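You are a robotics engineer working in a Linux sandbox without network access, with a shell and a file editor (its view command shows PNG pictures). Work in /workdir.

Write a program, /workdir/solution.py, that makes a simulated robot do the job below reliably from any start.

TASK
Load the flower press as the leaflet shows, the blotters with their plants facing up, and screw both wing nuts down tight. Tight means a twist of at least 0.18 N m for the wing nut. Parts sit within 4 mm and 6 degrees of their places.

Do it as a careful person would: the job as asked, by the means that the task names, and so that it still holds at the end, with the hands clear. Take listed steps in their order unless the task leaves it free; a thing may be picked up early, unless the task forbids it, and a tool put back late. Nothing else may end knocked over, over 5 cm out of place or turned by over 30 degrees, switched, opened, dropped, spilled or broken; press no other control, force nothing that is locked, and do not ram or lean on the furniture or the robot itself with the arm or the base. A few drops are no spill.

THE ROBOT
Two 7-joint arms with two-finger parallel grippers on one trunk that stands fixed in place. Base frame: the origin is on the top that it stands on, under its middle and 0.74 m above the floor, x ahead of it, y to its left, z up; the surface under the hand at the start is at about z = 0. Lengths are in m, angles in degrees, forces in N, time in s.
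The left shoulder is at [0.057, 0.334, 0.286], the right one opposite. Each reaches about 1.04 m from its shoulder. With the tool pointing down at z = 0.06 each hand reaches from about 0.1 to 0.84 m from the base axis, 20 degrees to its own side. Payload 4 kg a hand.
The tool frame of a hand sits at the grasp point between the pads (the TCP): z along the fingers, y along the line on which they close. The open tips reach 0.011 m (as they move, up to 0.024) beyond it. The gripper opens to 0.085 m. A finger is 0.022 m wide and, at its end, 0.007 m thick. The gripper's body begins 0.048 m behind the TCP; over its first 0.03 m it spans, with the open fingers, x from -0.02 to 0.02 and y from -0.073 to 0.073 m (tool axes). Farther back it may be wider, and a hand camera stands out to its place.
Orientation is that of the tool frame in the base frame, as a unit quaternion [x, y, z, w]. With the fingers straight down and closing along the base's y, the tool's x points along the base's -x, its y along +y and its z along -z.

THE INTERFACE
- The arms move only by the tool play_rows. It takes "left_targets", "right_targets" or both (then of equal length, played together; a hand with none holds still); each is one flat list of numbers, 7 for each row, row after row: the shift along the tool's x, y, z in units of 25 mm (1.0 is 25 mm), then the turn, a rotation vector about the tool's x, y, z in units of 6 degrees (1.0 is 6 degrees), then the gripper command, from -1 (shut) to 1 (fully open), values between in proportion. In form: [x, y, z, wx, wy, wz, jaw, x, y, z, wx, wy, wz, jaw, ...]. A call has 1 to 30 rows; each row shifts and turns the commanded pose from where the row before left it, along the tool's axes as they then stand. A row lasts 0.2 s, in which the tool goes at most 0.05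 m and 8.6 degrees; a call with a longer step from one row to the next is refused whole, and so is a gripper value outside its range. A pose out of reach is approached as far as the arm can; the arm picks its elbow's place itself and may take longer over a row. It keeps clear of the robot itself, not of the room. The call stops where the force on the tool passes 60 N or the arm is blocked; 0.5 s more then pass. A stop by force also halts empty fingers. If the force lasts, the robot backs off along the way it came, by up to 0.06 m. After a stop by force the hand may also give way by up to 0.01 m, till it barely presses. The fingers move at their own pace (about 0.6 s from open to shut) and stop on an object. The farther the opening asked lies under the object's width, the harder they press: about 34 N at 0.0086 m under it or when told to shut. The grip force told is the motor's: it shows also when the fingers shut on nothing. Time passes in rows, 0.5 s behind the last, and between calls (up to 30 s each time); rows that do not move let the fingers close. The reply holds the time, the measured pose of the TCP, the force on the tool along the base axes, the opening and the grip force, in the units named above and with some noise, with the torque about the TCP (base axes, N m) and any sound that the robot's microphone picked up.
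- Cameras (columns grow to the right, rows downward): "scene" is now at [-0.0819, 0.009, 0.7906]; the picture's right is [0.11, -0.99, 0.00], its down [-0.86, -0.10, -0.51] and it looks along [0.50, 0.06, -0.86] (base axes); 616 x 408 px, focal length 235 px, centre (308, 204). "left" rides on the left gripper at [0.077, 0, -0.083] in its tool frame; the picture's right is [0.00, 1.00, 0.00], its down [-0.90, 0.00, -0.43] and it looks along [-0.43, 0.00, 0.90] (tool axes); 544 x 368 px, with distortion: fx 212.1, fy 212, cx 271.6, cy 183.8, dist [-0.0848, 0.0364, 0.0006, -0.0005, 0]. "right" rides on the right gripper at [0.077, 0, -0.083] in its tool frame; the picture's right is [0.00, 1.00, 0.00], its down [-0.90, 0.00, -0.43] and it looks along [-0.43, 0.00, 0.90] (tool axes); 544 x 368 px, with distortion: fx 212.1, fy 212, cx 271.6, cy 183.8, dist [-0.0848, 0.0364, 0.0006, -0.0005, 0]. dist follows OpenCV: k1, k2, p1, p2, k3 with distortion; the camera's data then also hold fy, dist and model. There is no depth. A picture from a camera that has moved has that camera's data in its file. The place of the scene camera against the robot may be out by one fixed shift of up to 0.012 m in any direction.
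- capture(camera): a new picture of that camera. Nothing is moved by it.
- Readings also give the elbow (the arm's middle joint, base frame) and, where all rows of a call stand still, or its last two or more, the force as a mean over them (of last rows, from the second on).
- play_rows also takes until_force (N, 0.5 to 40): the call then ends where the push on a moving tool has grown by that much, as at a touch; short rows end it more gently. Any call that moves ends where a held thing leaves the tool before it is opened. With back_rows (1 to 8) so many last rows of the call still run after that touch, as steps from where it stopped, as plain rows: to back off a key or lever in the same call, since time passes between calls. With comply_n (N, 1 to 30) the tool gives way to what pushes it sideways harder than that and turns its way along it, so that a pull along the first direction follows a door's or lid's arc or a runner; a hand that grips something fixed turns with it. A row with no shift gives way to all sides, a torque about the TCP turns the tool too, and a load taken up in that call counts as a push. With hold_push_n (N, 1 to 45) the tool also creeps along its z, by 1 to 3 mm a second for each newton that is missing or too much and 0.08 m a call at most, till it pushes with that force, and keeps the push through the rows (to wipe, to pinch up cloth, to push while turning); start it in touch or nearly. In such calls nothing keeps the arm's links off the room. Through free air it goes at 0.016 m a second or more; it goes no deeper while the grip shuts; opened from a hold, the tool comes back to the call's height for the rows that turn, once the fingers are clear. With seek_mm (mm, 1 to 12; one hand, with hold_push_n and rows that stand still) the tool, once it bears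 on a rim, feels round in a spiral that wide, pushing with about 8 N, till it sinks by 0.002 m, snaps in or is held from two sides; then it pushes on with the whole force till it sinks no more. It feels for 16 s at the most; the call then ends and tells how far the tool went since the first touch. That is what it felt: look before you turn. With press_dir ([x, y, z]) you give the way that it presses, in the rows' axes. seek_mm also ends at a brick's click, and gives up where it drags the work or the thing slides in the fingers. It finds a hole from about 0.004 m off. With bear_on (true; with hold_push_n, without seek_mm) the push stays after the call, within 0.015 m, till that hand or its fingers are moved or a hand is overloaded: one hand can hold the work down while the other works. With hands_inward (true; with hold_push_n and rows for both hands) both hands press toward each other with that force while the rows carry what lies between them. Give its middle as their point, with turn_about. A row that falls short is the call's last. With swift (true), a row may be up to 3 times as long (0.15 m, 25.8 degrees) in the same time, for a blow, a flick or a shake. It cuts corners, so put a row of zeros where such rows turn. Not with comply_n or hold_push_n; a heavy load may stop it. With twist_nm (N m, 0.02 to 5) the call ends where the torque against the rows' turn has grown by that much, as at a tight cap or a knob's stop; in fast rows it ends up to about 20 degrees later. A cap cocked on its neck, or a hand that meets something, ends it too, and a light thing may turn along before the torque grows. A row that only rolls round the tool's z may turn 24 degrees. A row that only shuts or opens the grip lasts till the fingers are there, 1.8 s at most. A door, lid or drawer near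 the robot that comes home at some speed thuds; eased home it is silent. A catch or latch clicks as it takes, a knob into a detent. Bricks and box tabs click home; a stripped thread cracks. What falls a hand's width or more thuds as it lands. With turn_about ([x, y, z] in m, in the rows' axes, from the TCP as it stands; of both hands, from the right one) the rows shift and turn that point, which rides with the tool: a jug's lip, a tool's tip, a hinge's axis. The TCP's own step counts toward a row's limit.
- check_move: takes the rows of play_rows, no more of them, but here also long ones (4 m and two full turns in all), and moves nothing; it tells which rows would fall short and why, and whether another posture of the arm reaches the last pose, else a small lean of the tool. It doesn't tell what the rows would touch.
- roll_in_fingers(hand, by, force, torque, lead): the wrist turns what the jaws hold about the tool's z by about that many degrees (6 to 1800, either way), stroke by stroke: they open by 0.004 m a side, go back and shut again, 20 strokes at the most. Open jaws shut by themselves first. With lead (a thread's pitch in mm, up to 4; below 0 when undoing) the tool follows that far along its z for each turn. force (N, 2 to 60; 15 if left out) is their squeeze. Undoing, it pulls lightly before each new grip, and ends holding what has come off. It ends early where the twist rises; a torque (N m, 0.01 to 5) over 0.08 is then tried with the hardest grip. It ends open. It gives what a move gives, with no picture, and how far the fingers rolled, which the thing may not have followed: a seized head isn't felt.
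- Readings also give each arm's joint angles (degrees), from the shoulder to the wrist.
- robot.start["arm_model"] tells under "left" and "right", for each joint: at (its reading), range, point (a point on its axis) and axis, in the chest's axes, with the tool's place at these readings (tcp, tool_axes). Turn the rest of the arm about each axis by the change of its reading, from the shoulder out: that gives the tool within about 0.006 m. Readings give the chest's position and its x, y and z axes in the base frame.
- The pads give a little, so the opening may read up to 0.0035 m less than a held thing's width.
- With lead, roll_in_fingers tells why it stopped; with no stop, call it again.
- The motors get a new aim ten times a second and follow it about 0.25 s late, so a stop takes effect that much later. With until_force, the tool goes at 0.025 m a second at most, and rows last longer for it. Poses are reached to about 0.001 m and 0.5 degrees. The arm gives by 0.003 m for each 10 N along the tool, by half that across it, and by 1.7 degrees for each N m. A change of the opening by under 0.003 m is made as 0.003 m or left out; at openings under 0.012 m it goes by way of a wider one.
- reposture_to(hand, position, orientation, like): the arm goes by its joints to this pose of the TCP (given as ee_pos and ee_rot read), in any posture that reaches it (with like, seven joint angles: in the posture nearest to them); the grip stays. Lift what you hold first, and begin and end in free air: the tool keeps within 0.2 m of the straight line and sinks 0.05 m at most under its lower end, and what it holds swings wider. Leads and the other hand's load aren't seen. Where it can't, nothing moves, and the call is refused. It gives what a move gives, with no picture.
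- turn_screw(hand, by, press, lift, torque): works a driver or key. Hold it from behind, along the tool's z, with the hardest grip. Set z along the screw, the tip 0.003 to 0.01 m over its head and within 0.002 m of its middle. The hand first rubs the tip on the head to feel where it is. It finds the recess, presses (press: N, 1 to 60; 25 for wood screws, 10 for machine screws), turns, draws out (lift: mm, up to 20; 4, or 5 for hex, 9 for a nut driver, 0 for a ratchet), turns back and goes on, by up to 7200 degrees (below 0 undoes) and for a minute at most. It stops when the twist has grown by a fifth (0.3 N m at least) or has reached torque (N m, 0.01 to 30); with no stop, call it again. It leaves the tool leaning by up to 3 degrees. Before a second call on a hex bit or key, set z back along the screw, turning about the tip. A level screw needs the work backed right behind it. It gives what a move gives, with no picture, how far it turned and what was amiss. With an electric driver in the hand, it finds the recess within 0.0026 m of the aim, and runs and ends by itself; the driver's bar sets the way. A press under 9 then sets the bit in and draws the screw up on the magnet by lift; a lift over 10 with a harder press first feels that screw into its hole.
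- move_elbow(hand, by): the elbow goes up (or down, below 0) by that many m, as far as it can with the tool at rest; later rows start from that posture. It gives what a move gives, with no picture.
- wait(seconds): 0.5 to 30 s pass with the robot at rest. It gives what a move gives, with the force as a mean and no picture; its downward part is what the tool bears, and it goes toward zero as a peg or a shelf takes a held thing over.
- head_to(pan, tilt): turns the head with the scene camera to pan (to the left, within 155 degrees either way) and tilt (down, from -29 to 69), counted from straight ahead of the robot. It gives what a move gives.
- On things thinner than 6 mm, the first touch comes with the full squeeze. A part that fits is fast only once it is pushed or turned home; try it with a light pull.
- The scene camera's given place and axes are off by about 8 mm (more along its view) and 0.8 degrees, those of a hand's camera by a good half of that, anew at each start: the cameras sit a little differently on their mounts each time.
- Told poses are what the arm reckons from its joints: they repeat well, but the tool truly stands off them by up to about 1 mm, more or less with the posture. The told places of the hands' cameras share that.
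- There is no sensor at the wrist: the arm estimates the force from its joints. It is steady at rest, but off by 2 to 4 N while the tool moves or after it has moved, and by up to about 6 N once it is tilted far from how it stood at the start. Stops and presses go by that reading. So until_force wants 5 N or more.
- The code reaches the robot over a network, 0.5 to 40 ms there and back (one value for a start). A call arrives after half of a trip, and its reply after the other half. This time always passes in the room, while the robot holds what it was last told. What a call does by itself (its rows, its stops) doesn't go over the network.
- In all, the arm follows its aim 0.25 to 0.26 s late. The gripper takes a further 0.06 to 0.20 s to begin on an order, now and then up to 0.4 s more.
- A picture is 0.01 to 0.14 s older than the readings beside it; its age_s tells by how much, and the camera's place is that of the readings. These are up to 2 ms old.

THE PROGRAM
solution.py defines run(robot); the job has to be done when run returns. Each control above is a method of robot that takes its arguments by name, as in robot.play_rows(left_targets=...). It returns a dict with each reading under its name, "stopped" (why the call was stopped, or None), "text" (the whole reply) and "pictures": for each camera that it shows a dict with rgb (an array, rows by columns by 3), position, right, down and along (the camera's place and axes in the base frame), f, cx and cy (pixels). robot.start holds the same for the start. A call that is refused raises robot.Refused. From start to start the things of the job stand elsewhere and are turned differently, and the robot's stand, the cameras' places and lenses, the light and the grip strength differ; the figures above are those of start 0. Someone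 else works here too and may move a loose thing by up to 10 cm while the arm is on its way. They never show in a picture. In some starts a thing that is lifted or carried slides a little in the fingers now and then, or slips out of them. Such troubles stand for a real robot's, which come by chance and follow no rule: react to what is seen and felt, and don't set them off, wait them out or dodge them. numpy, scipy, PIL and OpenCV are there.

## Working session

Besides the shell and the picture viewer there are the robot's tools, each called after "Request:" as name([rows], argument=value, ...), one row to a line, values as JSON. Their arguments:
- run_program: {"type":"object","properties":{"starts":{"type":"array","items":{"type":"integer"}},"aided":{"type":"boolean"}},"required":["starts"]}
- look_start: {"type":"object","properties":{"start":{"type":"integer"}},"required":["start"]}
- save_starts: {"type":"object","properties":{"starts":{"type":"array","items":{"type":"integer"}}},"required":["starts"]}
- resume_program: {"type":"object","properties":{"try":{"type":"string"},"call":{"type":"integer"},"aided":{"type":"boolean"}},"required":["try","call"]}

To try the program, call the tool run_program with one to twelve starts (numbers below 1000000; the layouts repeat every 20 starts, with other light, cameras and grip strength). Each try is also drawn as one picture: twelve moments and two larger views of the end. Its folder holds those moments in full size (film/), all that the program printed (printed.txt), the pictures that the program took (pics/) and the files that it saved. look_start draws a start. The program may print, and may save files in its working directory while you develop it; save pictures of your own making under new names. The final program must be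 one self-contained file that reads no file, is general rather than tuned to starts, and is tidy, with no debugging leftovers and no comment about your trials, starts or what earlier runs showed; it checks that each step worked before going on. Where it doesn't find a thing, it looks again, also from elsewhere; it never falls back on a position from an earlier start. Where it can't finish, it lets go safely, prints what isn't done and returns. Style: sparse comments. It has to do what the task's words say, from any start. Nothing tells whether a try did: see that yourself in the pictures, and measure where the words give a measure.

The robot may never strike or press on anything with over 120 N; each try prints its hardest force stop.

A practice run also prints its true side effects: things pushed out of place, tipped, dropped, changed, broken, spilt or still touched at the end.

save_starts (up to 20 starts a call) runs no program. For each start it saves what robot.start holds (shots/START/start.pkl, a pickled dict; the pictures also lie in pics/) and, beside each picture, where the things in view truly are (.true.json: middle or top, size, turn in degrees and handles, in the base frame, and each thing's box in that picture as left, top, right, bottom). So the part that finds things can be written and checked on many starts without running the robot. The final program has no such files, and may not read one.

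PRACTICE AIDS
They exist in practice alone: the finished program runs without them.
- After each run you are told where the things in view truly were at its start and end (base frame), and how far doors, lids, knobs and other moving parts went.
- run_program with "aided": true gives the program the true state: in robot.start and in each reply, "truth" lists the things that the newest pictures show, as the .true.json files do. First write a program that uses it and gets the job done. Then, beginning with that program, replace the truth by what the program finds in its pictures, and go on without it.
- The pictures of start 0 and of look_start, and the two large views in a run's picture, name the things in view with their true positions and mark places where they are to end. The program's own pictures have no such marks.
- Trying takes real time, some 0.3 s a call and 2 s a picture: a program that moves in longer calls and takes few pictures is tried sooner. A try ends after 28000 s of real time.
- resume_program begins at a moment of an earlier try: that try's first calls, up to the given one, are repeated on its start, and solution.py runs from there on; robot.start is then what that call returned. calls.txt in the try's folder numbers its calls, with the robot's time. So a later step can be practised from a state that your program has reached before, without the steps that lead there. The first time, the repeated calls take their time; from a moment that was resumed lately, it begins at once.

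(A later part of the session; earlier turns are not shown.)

```bash
cd /workdir/dev && cat build.sh && ./build.sh && wc -l p1.py p2.py p3.py p4.py dbg.py && cat p1.py p2.py
```

```text
#!/bin/bash
cd /workdir/dev; cat p1.py p2.py p3.py p4.py > ../solution.py
[ "$1" = final ] || cat dbg.py >> ../solution.py
cd /tmp && python3 -c "exec(open('/workdir/solution.py').read())" && wc -l /workdir/solution.py
1303 /workdir/solution.py
  137 p1.py
  357 p2.py
  251 p3.py
  498 p4.py
   60 dbg.py
 1303 total
"""Load the flower press (card, daisy, card, fern, card, top board) and tighten both wing nuts.

Poses are 4x4 matrices in the base frame, lengths are in m and angles in degrees.
A sheet's frame lies on its upper face, a nut's on its foot, the press's on the table.
"""
from contextlib import suppress
from dataclasses import dataclass, replace
from itertools import chain, product

import cv2
import numpy as np
from scipy.spatial import ConvexHull
from scipy.spatial.transform import Rotation

LAYERS = ('card', 'daisy blotter', 'card', 'fern blotter', 'card', 'top board')
THICKNESS = {'card': 0.004, 'daisy blotter': 0.003, 'fern blotter': 0.003, 'top board': 0.012}
SHEET_HALF = (0.085, 0.027)
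HOLE_RADIUS = 0.0043
FRAME_HALF = (0.11, 0.05)
REST_TOP = 0.014
FRAME_TOP = 0.017
BOLT_X = 0.070
BOLT_TOP = 0.059
THREAD_START = 0.053  # of the foot of a nut that has just been set on
LEAFLET = (0.21, 0.0965, 0.265)  # half width, half depth and height of the folded card
HUB_WIDTH = 0.012
WING_SPAN = 0.033
ROUND_WINGS = 0.044  # an opening at which the fingers can turn round a nut
PITCH = 0.001
OPEN = 0.085
WRIST = 0.3095


class Setback(Exception):
    """A step did not work; it may be tried again."""


# ---------------------------------------------------------------- geometry

def shift(x=0.0, y=0.0, z=0.0):
    pose = np.eye(4)
    pose[:3, 3] = x, y, z
    return pose


def turn(x=0.0, y=0.0, z=0.0):
    pose = np.eye(4)
    pose[:3, :3] = cv2.Rodrigues(np.radians([x, y, z]))[0]
    return pose


def nudge(six):
    """A small motion: three shifts in mm and a rotation vector."""
    return shift(*np.asarray(six[:3]) / 1000) @ turn(*six[3:6])


def rotation_of(pose):
    return Rotation.from_matrix(pose[:3, :3]).as_rotvec(degrees=True)


def inverse(pose):
    return np.linalg.inv(pose)


def place(pose):
    return pose[:3, 3].copy()


def apply(pose, points):
    return np.asarray(points, float) @ pose[:3, :3].T + pose[:3, 3]


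def bearing(vector):
    return np.degrees(np.arctan2(vector[1], vector[0]))


def tilt_of(pose):
    return np.degrees(np.arccos(np.clip(pose[2, 2], -1, 1)))


def wrap(angle, period=360):
    return (angle + period / 2) % period - period / 2


def apart(a, b):
    return np.hypot(*(a[:2, 3] - b[:2, 3]))


def ramp(values, zero, one):
    return np.clip((values - zero) / (one - zero), 0, 1)


def pointing_down(position, yaw, lean=0.0):
    """A tool pose with the camera's side towards yaw; a positive lean raises the camera."""
    return shift(*position) @ turn(z=yaw) @ turn(x=180) @ turn(y=lean)


def swing_and_yaw(tool):
    """Split a tool's orientation into its swing off the vertical and its yaw."""
    axis = np.cross([0, 0, -1], tool[:3, 2])
    sine = np.linalg.norm(axis)
    swing = axis / max(sine, 1e-9) * np.degrees(np.arctan2(sine, -tool[2, 2]))
    return swing, bearing((turn(*-swing) @ tool)[:, 0])


def tip_reach(gap):
    """How far the fingertips stand beyond the TCP; they swing on 57 mm links."""
    return np.sqrt(0.0571 ** 2 - (gap / 2 - 0.0059) ** 2) - 0.0328


def fingertips(gap):
    return np.array([(x, side * (gap / 2 + y), tip_reach(gap))
                     for x in (-0.011, 0, 0.011) for side in (-1, 1) for y in (0.001, 0.007)])


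def finger_backs(gap):
    """Where the fingers thicken, just behind their tips."""
    return np.array([(x, side * (gap / 2 + 0.013), tip_reach(gap) - 0.008)
                     for x in np.linspace(-0.011, 0.011, 5) for side in (-1, 1)])


def hand_outline(gap):
    """Points on the outside of the gripper, its camera and the wrist."""
    tip, knuckle = tip_reach(gap), 0.062 + 0.13 * gap
    corners = [(0.011, gap / 2 + 0.007, tip), (0.014, gap / 2 + 0.022, tip - 0.04),
               (0.02, knuckle, -0.048), (0.02, knuckle, -0.08)]
    corners += [(x, y, z) for z in (-0.1, -0.15, -0.2, -0.25, -0.31)
                for x, y in ((0.045, 0.019), (0.019, 0.045))]
    points = [(a * x, b * y, z) for x, y, z in corners for a in (-1, 1) for b in (-1, 1)]
    points += [(x, b * y, z) for b in (-1, 1) for x, y, z in
               ((0.06, 0.025, -0.08), (0.098, 0.025, -0.07), (0.11, 0.025, -0.1), (0.09, 0.05, -0.16))]
    return np.array(points)


HAND_BODY = np.array([(x, part * y, z) for x, y, z in hand_outline(OPEN) if z < -0.04 for part in (0, 1)])


# ---------------------------------------------------------------- seeing

# Against the table: log red/green, log blue/green and log brightness; then leeway in hue and deepest shade.
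COLOURS = {
    'table': (0.0, 0.0, 0.0, 0.04, 0.9),
    'card': (0.385, -0.15, -0.05, 0.05, 0.6),
    'wood': (0.29, -0.07, 0.2, 0.05, 0.75),
    'pink': (0.50, 0.31, 0.07, 0.07, 0.45),
    'yellow': (0.21, -0.25, 0.38, 0.05, 0.3),
    'leaf': (-0.1, -0.35, -0.1, 0.1, 0.3),
    'red': (1.05, 0.05, -0.7, 0.2, 0.3),
    'violet': (0.50, 0.70, -0.5, 0.17, 0.3),
    'blue': (-0.15, 0.42, -0.1, 0.08, 0.6),
    'cream': (0.19, 0.08, 0.1, 0.035, 0.6),
    'grey': (0.16, 0.2, 0.2, 0.04, 1.05),
    'brass': (0.40, -0.7, -0.3, 0.17, 0.75),
}


def box(half_x, half_y, low, high):
    return np.array(list(product((-half_x, half_x), (-half_y, half_y), (low, high))))


def disc(radius, heights, x=0.0, y=0.0):
    return np.array([(x + radius * np.cos(angle), y + radius * np.sin(angle), z)
                     for angle in np.radians(range(0, 360, 20)) for z in heights])


def square_grid(half, cell):
    steps = np.arange(-round(half / cell), round(half / cell) + 1) * cell
    return np.dstack(np.meshgrid(steps, steps, 0))


def sample(image, pixels, outside=0.0):
    return cv2.remap(image, pixels.astype(np.float32), None, cv2.INTER_LINEAR, borderValue=outside)


@dataclass
class Patch:
    """Part of a look from above: the band from near to far round a rectangle, and what its colours count."""
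    colours: str
    weight: float
    half: tuple
    near: float = -1.0
    far: float = 0.0
    centre: tuple = (0.0, 0.0)

    def kernel(self, points):
        out = np.abs(points[..., :2] - self.centre) - self.half
        distance = np.linalg.norm(np.maximum(out, 0), axis=-1) + np.minimum(out.max(axis=-1), 0)
        inside = (distance > self.near) & (distance <= self.far)
        return self.weight * inside / inside.sum()


@dataclass
class Shape:
    colours: str
    height: float  # at which the pattern is looked for
    pattern: list
    parts: list  # convex bodies, given by their corners
    marks: list = ()  # holes and screw heads
    period: int = 180  # of the pattern, when turned


def sheet_shape(kind, colours, *pattern):
    around = [Patch(colours, -0.7, SHEET_HALF, 0.004, 0.014), Patch('table', 0.3, SHEET_HALF, 0.004, 0.02)]
    return Shape(colours, 0.018, [*pattern, *around], [box(*SHEET_HALF, -THICKNESS[kind], 0)],
                 [disc(HOLE_RADIUS, [0], x) for x in (-BOLT_X, BOLT_X)])


WING = np.array([(x, y, z) for y in (-1.5, 1.5) for x, z in
                 ((5, 2), (14, 7.5), (16.5, 11.5), (16, 16), (12.5, 18), (9, 16), (5, 10))]) / 1000
ON_ITS_SIDE = shift(0, 0.0063, 0.009) @ turn(x=115)  # a nut that rests on its rim and both wings
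STAND = np.vstack([box(*LEAFLET[:2], 0, 0), box(LEAFLET[0], 0, 0, LEAFLET[2]) + (0, 0.055, 0)])
SHAPES = {
    'card': sheet_shape('card', 'card wood', Patch('card wood', 0.4, SHEET_HALF), Patch('card', 0.4, SHEET_HALF),
                        Patch('red violet pink', -2, (0.05, 0.012))),
    'daisy blotter': sheet_shape('daisy blotter', 'pink', Patch('pink', 1.1, SHEET_HALF)),
    'fern blotter': sheet_shape('fern blotter', 'yellow leaf', Patch('yellow', 0.9, SHEET_HALF),
                                Patch('leaf', 0.8, (0.05, 0.018))),
    'top board': sheet_shape('top board', 'wood card', Patch('wood', 0.5, SHEET_HALF),
                             Patch('violet pink grey cream', 0.4, (0, 0), far=0.013),
                             *(Patch('red pink brass', 0.25, (0, 0), far=0.013, centre=(x, 0)) for x in (-0.037, 0.037)),
                             *(Patch('pink grey blue table', -0.5, (0.01, 0.022), centre=(x, 0)) for x in (-0.07, 0.07)),
                             Patch('table blue', -1, (0.08, 0.022))),
    'press': Shape('wood card', 0.01,
                   [Patch('wood card', 0.8, FRAME_HALF), Patch('wood card', -0.7, FRAME_HALF, 0.004, 0.016),
                    Patch('table pink', -1, FRAME_HALF), Patch('table', 0.3, FRAME_HALF, 0.004, 0.016)],
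                   [box(*FRAME_HALF, 0, 0.005), box(0.102, 0.042, 0.005, 0.0135)],
                   [disc(0.003, [0.0148], x, y) for x in (-0.09, 0.09) for y in (-0.0345, 0.0345)]),
    'wing nut': Shape('brass yellow', 0.007,
                      [Patch('brass yellow', 0.8, (0, 0), far=0.009), Patch('table', -0.4, (0, 0), far=0.009),
                       Patch('brass yellow leaf red violet pink', -2, (0, 0), 0.02, 0.03),
                       Patch('red violet pink grey', -1.5, (0, 0), far=0.016),
                       Patch('table', 0.4, (0, 0), 0.018, 0.028)],
                      [disc(0.009, [0, 0.002]), disc(0.0062, [0, 0.01]), WING, WING * (-1, 1, 1)], period=1),
    'leaflet': Shape('cream grey', 0.0,
                     [Patch('cream grey', 0.4, (0.2, 0.04), centre=(0, 0.045 - LEAFLET[1])),
                      Patch('card wood red violet brass', 0.6, (0.17, 0.025), centre=(0, 0.05 - LEAFLET[1])),
                      Patch('table', 0.6, (0.21, 0.01), centre=(0, -0.012 - LEAFLET[1])),
                      Patch('table', -1, (0.21, 0.02), centre=(0, 0.022 - LEAFLET[1]))],
                     [box(*LEAFLET[:2], 0, 0.002)], period=360),
}


def camera_pose(picture):
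    pose = shift(*picture['position'])
    pose[:3, :3] = np.transpose([picture[axis] for axis in ('right', 'down', 'along')])
    return pose


class View:
    """One picture with its camera."""

    def __init__(self, picture, mount=np.eye(4), table_colour=None, tool=None):
        self.told, self.mount, self.tool = camera_pose(picture), mount, tool
        self.focal = np.array([picture['f'], picture.get('fy', picture['f'])])
        self.centre = np.array([picture['cx'], picture['cy']])
        self.distortion = picture.get('dist', np.zeros(5))
        self.rgb = cv2.GaussianBlur(np.asarray(picture['rgb'], np.float32), (0, 0), 0.6)
        self.logs = np.log(self.rgb + 8)
        red, green, blue = np.moveaxis(self.logs, 2, 0)
        table = (red < green - 0.04) & (blue < green - 0.06) & (green > 4.2)
        self.table_colour = np.median(self.logs[table], axis=0) if table.mean() > 0.02 else table_colour
        if self.table_colour is None:
            raise Setback('the table is not in view')
        self.hidden = np.zeros(green.shape, np.float32) if tool is None else self.fingers()
        self.shares = self.classify()

    def fingers(self):
        dark = (self.logs.max(axis=2) < self.table_colour[1] - 0.65).astype(np.uint8)
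        _, labels = cv2.connectedComponents(cv2.morphologyEx(dark, cv2.MORPH_OPEN, np.ones((7, 7))))
        return cv2.dilate(np.isin(labels, labels[-1][labels[-1] > 0]).astype(np.float32), np.ones((11, 11)))

    def slopes(self, points):
        local = apply(inverse(self.told @ self.mount), points)
        return local[..., :2] / np.maximum(local[..., 2:], 0.005)

    def blank(self, points):
        """Disregard the colours inside the silhouette of these points."""
        mask = np.ones_like(self.hidden)
        cv2.fillConvexPoly(mask, cv2.convexHull(self.project(points).clip(-9000, 9000).astype(np.int32)), 0)
        self.shares = {name: share * mask for name, share in self.shares.items()}

    def project(self, points):
        slopes = self.slopes(points)
        k1, k2, p1, p2, k3 = self.distortion
        r2 = np.minimum((slopes ** 2).sum(axis=-1, keepdims=True), 4)
        scale = 1 + r2 * (k1 + r2 * (k2 + r2 * k3)) + 2 * slopes @ [[p2], [p1]]
        return (slopes * scale + r2 * (p2, p1)) * self.focal + self.centre

    def classify(self):
        """Each colour's share in each pixel, allowing for shade and overexposure."""
        odds = {}
        for name, (red, blue, light, leeway, deepest) in COLOURS.items():
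            metric = ((np.eye(3) - 1 / 3) / leeway + 1.3).astype(np.float32)
            pixels = np.moveaxis(self.logs @ metric, 2, 0).copy()
            shades = np.arange(-deepest, 0.16, 0.15)[:, None]
            tones = np.minimum(self.table_colour + (red, 0, blue) + light + shades, np.log(263)) @ metric
            miss = np.min([((pixels - tone[:, None, None]) ** 2).sum(axis=0) for tone in np.float32(tones)], axis=0)
            odds[name] = np.exp(-miss / 2) / leeway ** 2
        total = sum(odds.values()) + 2
        return {name: odd / total for name, odd in odds.items()}

    def like(self, colours):
        return sum(self.shares[name] for name in colours.split())

    def scan(self, shape, around, radius, least=0.54):
        """Level poses near a place where the picture shows the shape's pattern, best first."""
        size = max(np.hypot(*np.abs(patch.centre) + patch.half) + patch.far for patch in shape.pattern)
        ground = square_grid(radius + size, size / 22) + (*place(around)[:2], shape.height)
        pixels, stencil = self.project(ground), square_grid(size, size / 22)
        maps = [sample(self.like(patch.colours), pixels) for patch in shape.pattern]
        yaws = range(0, shape.period, 6)
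        scores = np.array([sum(cv2.filter2D(image, -1, patch.kernel(apply(turn(z=-yaw), stencil)))
                               for image, patch in zip(maps, shape.pattern)) for yaw in yaws])
        best = scores.max(axis=0) * (np.linalg.norm((ground - place(around))[..., :2], axis=2) < radius)
        found, extent = [], 1.7 * np.vstack(shape.parts).max(axis=0)[:2]
        while best.max() > least and len(found) < 5:
            row, column = np.unravel_index(best.argmax(), best.shape)
            found.append(shift(*ground[row, column, :2]) @ turn(z=yaws[scores[:, row, column].argmax()]))
            best[(np.abs(apply(inverse(found[-1]), ground)[..., :2]) < extent).all(axis=2)] = 0
        return found

    def matches(self, kind, pose):
        """Whether a sheet in this pose has the colours of this kind, with its picture facing up."""
        stencil = square_grid(SHEET_HALF[0], 0.002)
        pixels = self.project(apply(pose, stencil))
        score = sum((sample(self.like(patch.colours), pixels) * patch.kernel(stencil)).sum()
                    for patch in SHAPES[kind].pattern if patch.near < 0)
        hues = sample(self.logs, self.project(apply(pose, stencil * (0.5, 0.2, 0)))) @ (1, -1, 0)
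        return score > 0.52 and (kind == 'card' or hues.std() > 0.03)

    def share(self, colours, points):
        return sample(self.like(colours), self.project(points).reshape(1, -1, 2)).mean()

    def clutter(self, points):
        """The share of these points that are seen against something other than bare table."""
        return self.share('card wood pink yellow red brass cream', points)

    def finger_middle(self):
        """How far to the side of the tool's axis the slit between the shut fingers is seen."""
        across = np.linspace(-0.003, 0.003, 121)
        lines = [[(0.011, y, z) for y in across] for z in np.arange(0.005, 0.02, 0.001)]
        shade = sample(self.logs[..., 1], self.project(apply(self.tool, lines))).mean(axis=0)
        return np.average(across, weights=shade <= (shade.min() + np.median(shade)) / 2)

    def outline(self, pose, parts):
        """Points on the silhouette of the parts, with their outward normals in the picture."""
        hulls = [ConvexHull(self.slopes(apply(pose, part)) * self.focal, qhull_options='QJ') for part in parts]
        points, normals = [], []
        for part, hull in zip(parts, hulls):
            order = np.r_[hull.vertices, hull.vertices[0]]
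            sides = np.diff(hull.points[order], axis=0)
            lengths = np.linalg.norm(sides, axis=1, keepdims=True)
            run = np.r_[0, np.cumsum(lengths)]
            count = int(np.clip(run[-1] / 2.5, 14, 240))
            index = np.interp((np.arange(count) + 0.5) / count * run[-1], run, np.arange(len(run)))
            side = index.astype(int)
            points.append(part[order[side]] + (index - side)[:, None] * np.diff(part[order], axis=0)[side])
            normals.append(sides[side, ::-1] * (1, -1) / lengths[side])
        points, normals = np.vstack(points), np.vstack(normals)
        shown = sample(self.hidden, self.project(apply(pose, points))[None], 1)[0] == 0
        flat = self.slopes(apply(pose, points)) * self.focal
        for hull in hulls:
            shown &= (flat @ hull.equations[:, :2].T + hull.equations[:, 2]).max(axis=1) > -0.1
        return points[shown], normals[shown]

    def edges(self, pose, parts, reach, colours=None):
        """Where the outline truly runs: at the border of the colours, or else at the sharpest edge."""
        points, normals = self.outline(pose, parts)
        if not len(points):
            return points, normals, normals, 0
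        pixels = self.project(apply(pose, points))
        steps = np.arange(-reach - 3, reach + 3.1, 0.5)
        lines = pixels[:, None] + steps[:, None] * normals[:, None]
        if colours:
            kernel = np.array([[1, 2, 3, 3, 2, 0, -2, -3, -3, -2, -1]]) / 11
            strength = cv2.filter2D(sample(self.like(colours), lines), -1, kernel) / 0.3
        else:
            profile = sample(self.rgb, lines)
            strength = np.linalg.norm(np.gradient(profile, axis=1), axis=2) / 2.5
        strength = strength[:, 6:-6] * (sample(self.hidden, lines, 1)[:, 6:-6] == 0)
        peak = np.argmax(strength * (1 - 0.4 * (steps[6:-6] / reach) ** 2), axis=1).clip(1, strength.shape[1] - 2)
        before, at, after = (strength[np.arange(len(peak)), peak + i] for i in (-1, 0, 1))
        offset = steps[6 + peak] + np.clip((after - before) / np.maximum(2 * at - before - after, 1e-6) / 4, -0.5, 0.5)
        found = at > 1
        return points[found], normals[found], (pixels + offset[:, None] * normals)[found], len(points)


EDGE_INSET = 0.3  # px by which a body's edge shows inside its true outline
LEVEL = (30, 30, 0, 0, 0, 20)
FREE = (30, 30, 10, 10, 5, 20)
GRIPPED = (10, 1, 3, 0.5, 5, 1)
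STACKED = (2, 2, 2, 1, 1, 1)
THREADED = (0.3, 0.3, 10, 0, 0, 20)


def fit(views, shape, pose, slack, reaches=(12, 6, 3, 2), mount_slack=(0,) * 6):
    """Draw a shape onto its edges in the views. Gives the pose and the share of the outline that agrees."""
    slack = np.r_[slack, mount_slack]
    free, mount = np.flatnonzero(slack), views[0].mount

    def unpack(values):
        change = np.zeros(12)
        change[free] = values * slack[free]
        if any(mount_slack):
            for view in views:
                view.mount = mount @ nudge(change[6:])
        return pose @ nudge(change[:6])

    def misses(values):
        moved = unpack(values)
        return np.concatenate([((view.project(apply(moved, points)) - seen) * normals).sum(axis=1) - inset
                               for view, inset, (points, normals, seen, _) in found])

    values = np.zeros(len(free))
    for reach in np.repeat(reaches, 2):
        moved, fine = unpack(values), reach <= 3
        found = [(view, EDGE_INSET, view.edges(moved, shape.parts, reach, None if fine else shape.colours)) for view in views]
        if fine and shape.marks:
            found += [(view, 0, view.edges(moved, shape.marks, reach)) for view in views]
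        miss = misses(values)
        slope = np.array([misses(values + step) - miss for step in np.eye(len(free)) / 1000]) * 1000
        change, prior = np.zeros(len(free)), np.eye(len(free)) * reach / 2
        for _ in range(8):
            weighted = slope / (1 + ((miss + change @ slope) * 5 / reach) ** 2)
            change = -np.linalg.solve(weighted @ slope.T + prior, weighted @ miss + prior @ values)
        values += change
    weights = np.concatenate([np.full(len(points), 1 / max(count, 14)) for _, _, (points, _, _, count) in found])
    return unpack(values), weights @ (np.abs(misses(values)) < 0.4 * reaches[-1]) / len(found)


def best_of(fits):
    return max(fits, key=lambda result: result[1], default=(None, 0))


def shows(view, kind, due, slack, within):
    """Whether the view shows a sheet with its holes this near to where they are due."""
    pose, agreement = fit([view], SHAPES[kind], due, slack, (3, 2))
    holes = [(-BOLT_X, 0, 0), (BOLT_X, 0, 0)]
    drift = (apply(pose, holes) - apply(due, holes)) * (1, 1, 0.35)
    return agreement > 0.45 and np.linalg.norm(drift, axis=1).max() < within


def sheet_fits(view, kind, spot):
    shape, eye = SHAPES[kind], place(view.told)
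    for height in np.add((0, REST_TOP, 0.028, 0.045), THICKNESS[kind]):
        towards = (eye - place(spot)) * (height - shape.height) / (eye[2] - shape.height)
        guess = shift(*towards[:2], height) @ spot
        yield fit([view], shape, guess, FREE)
        yield fit([view], shape, fit([view], shape, guess, LEVEL, (6, 3))[0], FREE, (3, 2))


def askew_fits(view, kind, near):
    """Fits by edges alone, for a sheet that leans on something or lies on its own colour."""
    plain = replace(SHAPES[kind], colours=None)
    for six in product((-16, 0, 16), (-10, 0, 10), [0], (-30, 0, 30), (-14, 0, 14), (-8, 0, 8)):
        yield fit([view], plain, near @ nudge(six), FREE, (8, 4, 3, 2))


def nut_fits(view, kind, spot):
    upright, ground = SHAPES[kind], shift(*place(spot)[:2])
    fits = [fit([view], shape, ground @ turn(z=yaw), LEVEL, (6, 4, 2))
            for shape in (upright, replace(upright, colours=None)) for yaw in range(0, 180, 36)]
    if best_of(fits)[1] < 0.85:
        fallen = replace(upright, parts=[apply(ON_ITS_SIDE, part) for part in upright.parts])
        for yaw in range(0, 360, 30):
            pose, agreement = fit([view], fallen, ground @ turn(z=yaw), LEVEL, (6, 4, 2))
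            fits.append((pose @ ON_ITS_SIDE, agreement))
    return fits


def locate(view, kind, near):
    """The pose of the thing of this kind that lies nearest to a place, and how well its outline agrees."""
    def likely(result):
        pose, agreement = result
        if kind not in THICKNESS:
            return agreement > 0.6
        lowest = apply(pose, shape.parts[0])[:, 2].min()
        return agreement > 0.5 and -0.005 < lowest < BOLT_TOP + 0.005 and view.matches(kind, pose)

    shape = SHAPES[kind]
    usual, thorough = (sheet_fits, askew_fits) if kind in THICKNESS else (nut_fits, nut_fits)
    pose, agreement = None, 0
    for spot in sorted(view.scan(shape, near, 0.15), key=lambda spot: apart(spot, near)):
        pose, agreement = best_of(filter(likely, usual(view, kind, spot)))
        if agreement:
            break
    close = agreement and apart(pose, near) < 0.06
    if agreement < 0.8 or not close:
        other = best_of(filter(likely, thorough(view, kind, pose if close else near)))
        if other[1] > (agreement if close else 0.7):
            return other
    return pose, agreement
```

```bash
cd /workdir/dev && cat p3.py
```

```text
# ---------------------------------------------------------------- arms

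class Room:
    """The things that hands and loads keep away from."""

    def __init__(self):
        self.posts = [(0.0, 0.0, 0.055, 0.17), (-0.07, 0.0, 0.06, 0.8)]  # x, y, radius, height
        self.faces = ConvexHull(STAND).equations
        self.leaflet = self.press = None

    def headroom(self, points):
        """How far these points stay above the press and the low things on the table."""
        points, over_press = np.reshape(points, (-1, 3)), False
        if self.press is not None:
            over_press = (np.abs(apply(inverse(self.press), points)[:, :2]) < np.add(SHEET_HALF, 0.01)).all(axis=1)
        return (points[:, 2] - np.where(over_press, BOLT_TOP, 0.02)).min()

    def clearance(self, points):
        x, y, z = np.reshape(points, (-1, 3)).T
        gaps = [np.maximum(np.hypot(x - px, y - py) - radius, z - height).min()
                for px, py, radius, height in self.posts]
        if self.leaflet is not None:
            local = apply(inverse(self.leaflet), np.reshape(points, (-1, 3)))
            gaps.append((local @ self.faces[:, :3].T + self.faces[:, 3]).max(axis=1).min())
        return min(gaps)


class Arm:
    TRAVEL_HEIGHT = 0.11
    PARK_HEIGHT = 0.33

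    def __init__(self, robot, side, room):
        self.robot, self.side, self.room = robot, side, room
        self.outward = 1 if side == 'left' else -1
        self.state = robot.start
        joints = np.array(robot.start['arm_model'][side]['point']) + robot.start['chest position']
        self.shoulder = np.array([*joints[0][:2], joints[1][2]])
        room.posts.append((*self.shoulder[:2], 0.05, 0.4))
        self.middle = np.eye(4)  # between the fingers, from the told TCP
        self.aim = self.pose
        self.opening = OPEN
        self.load = np.empty((0, 3))
        self.from_camera = place(inverse(camera_pose(robot.start['pictures'][side])) @ self.pose)
        self.mount = np.eye(4)
        self.press = None  # as this arm reckons it
        self.table_colour = None
        self.parked = False

    def read(self, name):
        return self.state[f'{self.side}_{name}']

    @property
    def pose(self):
        pose = shift(*self.read('ee_pos'))
        pose[:3, :3] = Rotation.from_quat(self.read('ee_rot')).as_matrix()
        return pose @ self.middle

    @property
    def gap(self):
        return self.read('finger_gap')

    def is_over(self, tool):
        return apart(self.aim, tool) < 0.03 and np.linalg.norm(rotation_of(inverse(self.aim) @ tool)) < 12

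    def reach_margin(self, tool):
        stretch = np.linalg.norm(apply(tool, (0, 0, -WRIST)) - self.shoulder)
        return min(stretch - 0.238, 0.728 - stretch)

    def azimuth(self, tool):
        return bearing(apply(tool, (0, 0, -WRIST)) - self.shoulder)

    def roll(self, tool):
        """The tool's yaw counted from the middle of the wrist's range."""
        return wrap(swing_and_yaw(tool)[1] - self.azimuth(tool))

    def clearance(self, tools, gap):
        outline = np.vstack([hand_outline(gap), self.load])
        return self.room.clearance([apply(tool, outline) for tool in tools])

    def strain(self, tools, gap):
        """How awkward these poses are for this arm; infinite where it cannot take them."""
        margin = min(map(self.reach_margin, tools))
        roll = max(abs(self.roll(tool)) for tool in tools)
        if margin < 0 or roll > 160:
            return np.inf
        clearance = min(self.clearance(tools, gap), self.room.headroom([apply(tool, HAND_BODY) for tool in tools]))
        if clearance < 0.002:
            return np.inf
        return 2 * ramp(margin, 0.025, 0) + 4 * ramp(clearance, 0.02, 0) + (roll / 120) ** 4

    def rows(self, poses):
        rows, last = [], self.aim
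        for pose in poses:
            step = self.middle @ inverse(last) @ pose @ inverse(self.middle)
            rows += [*place(step) / 0.025, *rotation_of(step) / 6, self.opening / OPEN * 2 - 1]
            last = pose
        return {f'{self.side}_targets': [float(value) for value in rows]}

    def play(self, poses, **limits):
        """Follow the poses, one a row. False where the arm stopped or fell short."""
        self.parked = False
        for first in range(0, len(poses), 30):
            part = poses[first:first + 30]
            self.state = self.robot.play_rows(**self.rows(part), **limits)
            self.aim = part[-1]
            miss = inverse(self.aim) @ self.pose
            short = np.linalg.norm(place(miss)) > 0.003 or np.linalg.norm(rotation_of(miss)) > 1.5
            if self.state['stopped'] or (short and 'out of reach' in self.state['text']):
                self.aim = self.pose
                return False
        return True

    def line(self, goal, step=0.025, degrees=7.0, **limits):
        start, way = self.aim, place(goal) - place(self.aim)
        rotation = rotation_of(inverse(start) @ goal)
        count = int(max(np.linalg.norm(way) / step, np.linalg.norm(rotation) / degrees)) + 1
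        return self.play([shift(*way * part) @ start @ turn(*rotation * part)
                          for part in np.arange(1, count + 1) / count], **limits)

    def rise(self, height, step=0.02):
        return self.line(shift(z=height) @ self.aim, step)

    def rest(self):
        self.state = self.robot.wait(seconds=0.5)

    def settle(self, goal, within=0.0005):
        """Come down to a pose in free air; rise and come again to trim away what the joints' friction leaves."""
        trim = np.eye(4)
        for _ in range(4):
            above = shift(z=0.008) @ goal
            if not self.line(above @ trim, 0.015):
                raise Setback('the arm does not get to its place')
            self.aim = above
            self.line(goal, 0.005)
            self.rest()
            miss = inverse(self.pose) @ goal
            offset, rotation = place(miss), rotation_of(miss)
            if np.linalg.norm(offset * (1, 1, 0.5)) < within and np.abs(rotation * (0.5, 0.5, 1)).max() < 0.3:
                break
            trim = shift(*0.8 * offset) @ turn(*0.6 * rotation)

    def grip(self, opening):
        self.opening = opening
        self.play([self.aim] * 5)

    def sweep(self, start, goal, bulge):
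        """Poses on an arc round the shoulder, with the wrist turning through its own range."""
        ends = []
        for tool in (start, goal):
            out = place(tool) - self.shoulder
            swing, _ = swing_and_yaw(tool)
            ends.append(np.r_[np.hypot(*out[:2]), bearing(out), tool[2, 3],
                              self.azimuth(tool) + self.roll(tool), swing])
        wound = -self.outward * self.read('joint angles')[6]
        ends[0][3] += 360 * round((wound - self.roll(start)) / 360)
        change = ends[1] - ends[0]
        arc = np.radians(change[1]) * (max(ends[0][0], ends[1][0]) + abs(bulge))
        length = np.linalg.norm([abs(change[0]) + 3 * abs(bulge), arc, change[2]])
        count = int(max(length / 0.03, np.linalg.norm(change[3:]) / 7)) + 1
        poses = []
        for part in np.arange(1, count + 1) / count:
            radius, azimuth, z, yaw, *swing = ends[0] + part * change
            out = apply(turn(z=azimuth), (radius + bulge * np.sin(np.pi * part), 0, 0))
            poses.append(shift(*(self.shoulder + out)[:2], z) @ turn(*swing) @ pointing_down((0, 0, 0), yaw))
        return poses

    def route(self, goal):
        def column(tool, height):
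            count = int(np.ceil(max(height - tool[2, 3], 0) / 0.025))
            return [shift(z=dz) @ tool for dz in np.linspace(0, height - tool[2, 3], count + 1)]

        floor = self.TRAVEL_HEIGHT if self.room.leaflet is not None else self.PARK_HEIGHT
        best, best_room = None, -np.inf
        enough = min(0.025, self.clearance([self.aim, goal], self.gap) - 0.002)
        for height, bulge in product((floor, 0.2, self.PARK_HEIGHT), (0, -0.06, 0.06, -0.14)):
            up, down = column(self.aim, max(height, floor)), column(goal, max(height, floor))
            poses = up[1:] + self.sweep(up[-1], down[-1], bulge) + down[-2::-1]
            room = min(self.clearance(poses, self.gap), enough)
            room += min(min(map(self.reach_margin, poses)) + 0.002, 0)
            if room > best_room:
                best, best_room = poses, room
            if room >= enough:
                break
        return best

    def can_reach(self, *goals):
        poses = self.route(goals[0])
        poses = poses[::-(len(poses) // 24 + 1)][::-1] + list(goals[1:])
        return 'fall short' not in self.robot.check_move(**self.rows(poses))['text']

    def raise_elbow(self):
        """The arm's small errors repeat when it always works in the same posture."""
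        self.state = self.robot.move_elbow(hand=self.side, by=0.3)

    def travel(self, goal):
        if self.parked:
            self.play(self.route(self.high_over(goal)))
        if not self.play(self.route(goal)):
            if self.state['stopped']:
                raise Setback('the move was stopped')
            self.raise_elbow()
            if not self.play(self.route(goal)):
                raise Setback('the arm does not get there')
        self.raise_elbow()
        if np.linalg.norm(place(self.pose) - place(goal)) > 0.002:
            self.aim = self.pose
            self.line(goal)

    def overlook(self, azimuth, radius):
        """A pose above everything on the table."""
        out = self.shoulder + apply(turn(z=azimuth), (radius, 0, 0))
        return pointing_down((*out[:2], self.PARK_HEIGHT), azimuth)

    def high_over(self, tool):
        radius = np.clip(np.hypot(*(place(tool) - self.shoulder)[:2]), 0.2, 0.6)
        return self.overlook(bearing(place(tool) - self.shoulder), radius) @ turn(z=-np.clip(self.roll(tool), -150, 150))

    def park(self):
        if self.parked:
            return
        home = self.overlook(85 * self.outward, 0.36)
        self.travel(self.high_over(self.aim))
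        self.travel(home)
        if self.read('joint angles')[0] > 0:
            self.unwind(shift(z=0.1) @ home)
        self.parked = True

    def unwind(self, pose):
        """Bring a shoulder that works backwards round to the plain posture."""
        self.line(pose)
        with suppress(self.robot.Refused):
            self.state = self.robot.reposture_to(
                hand=self.side, position=place(pose).tolist(), like=[-85, 10, 0, 85, 0, 85, 0],
                orientation=Rotation.from_matrix(pose[:3, :3]).as_quat().tolist())
            self.aim = self.pose

    def lower(self, goal):
        """Come down gently. False where something is in the way."""
        return self.line(goal, 0.005, until_force=12) and self.pose[2, 3] - goal[2, 3] < 0.002

    def look(self):
        self.rest()
        picture = self.robot.capture(camera=self.side)['pictures'][self.side]
        # The camera's told place strays from the tool's, so it is reckoned from the tool.
        position = self.read('ee_pos') - camera_pose(picture)[:3, :3] @ self.from_camera
        view = View({**picture, 'position': position}, self.mount, self.table_colour, self.pose)
        self.table_colour = view.table_colour
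        return view
```

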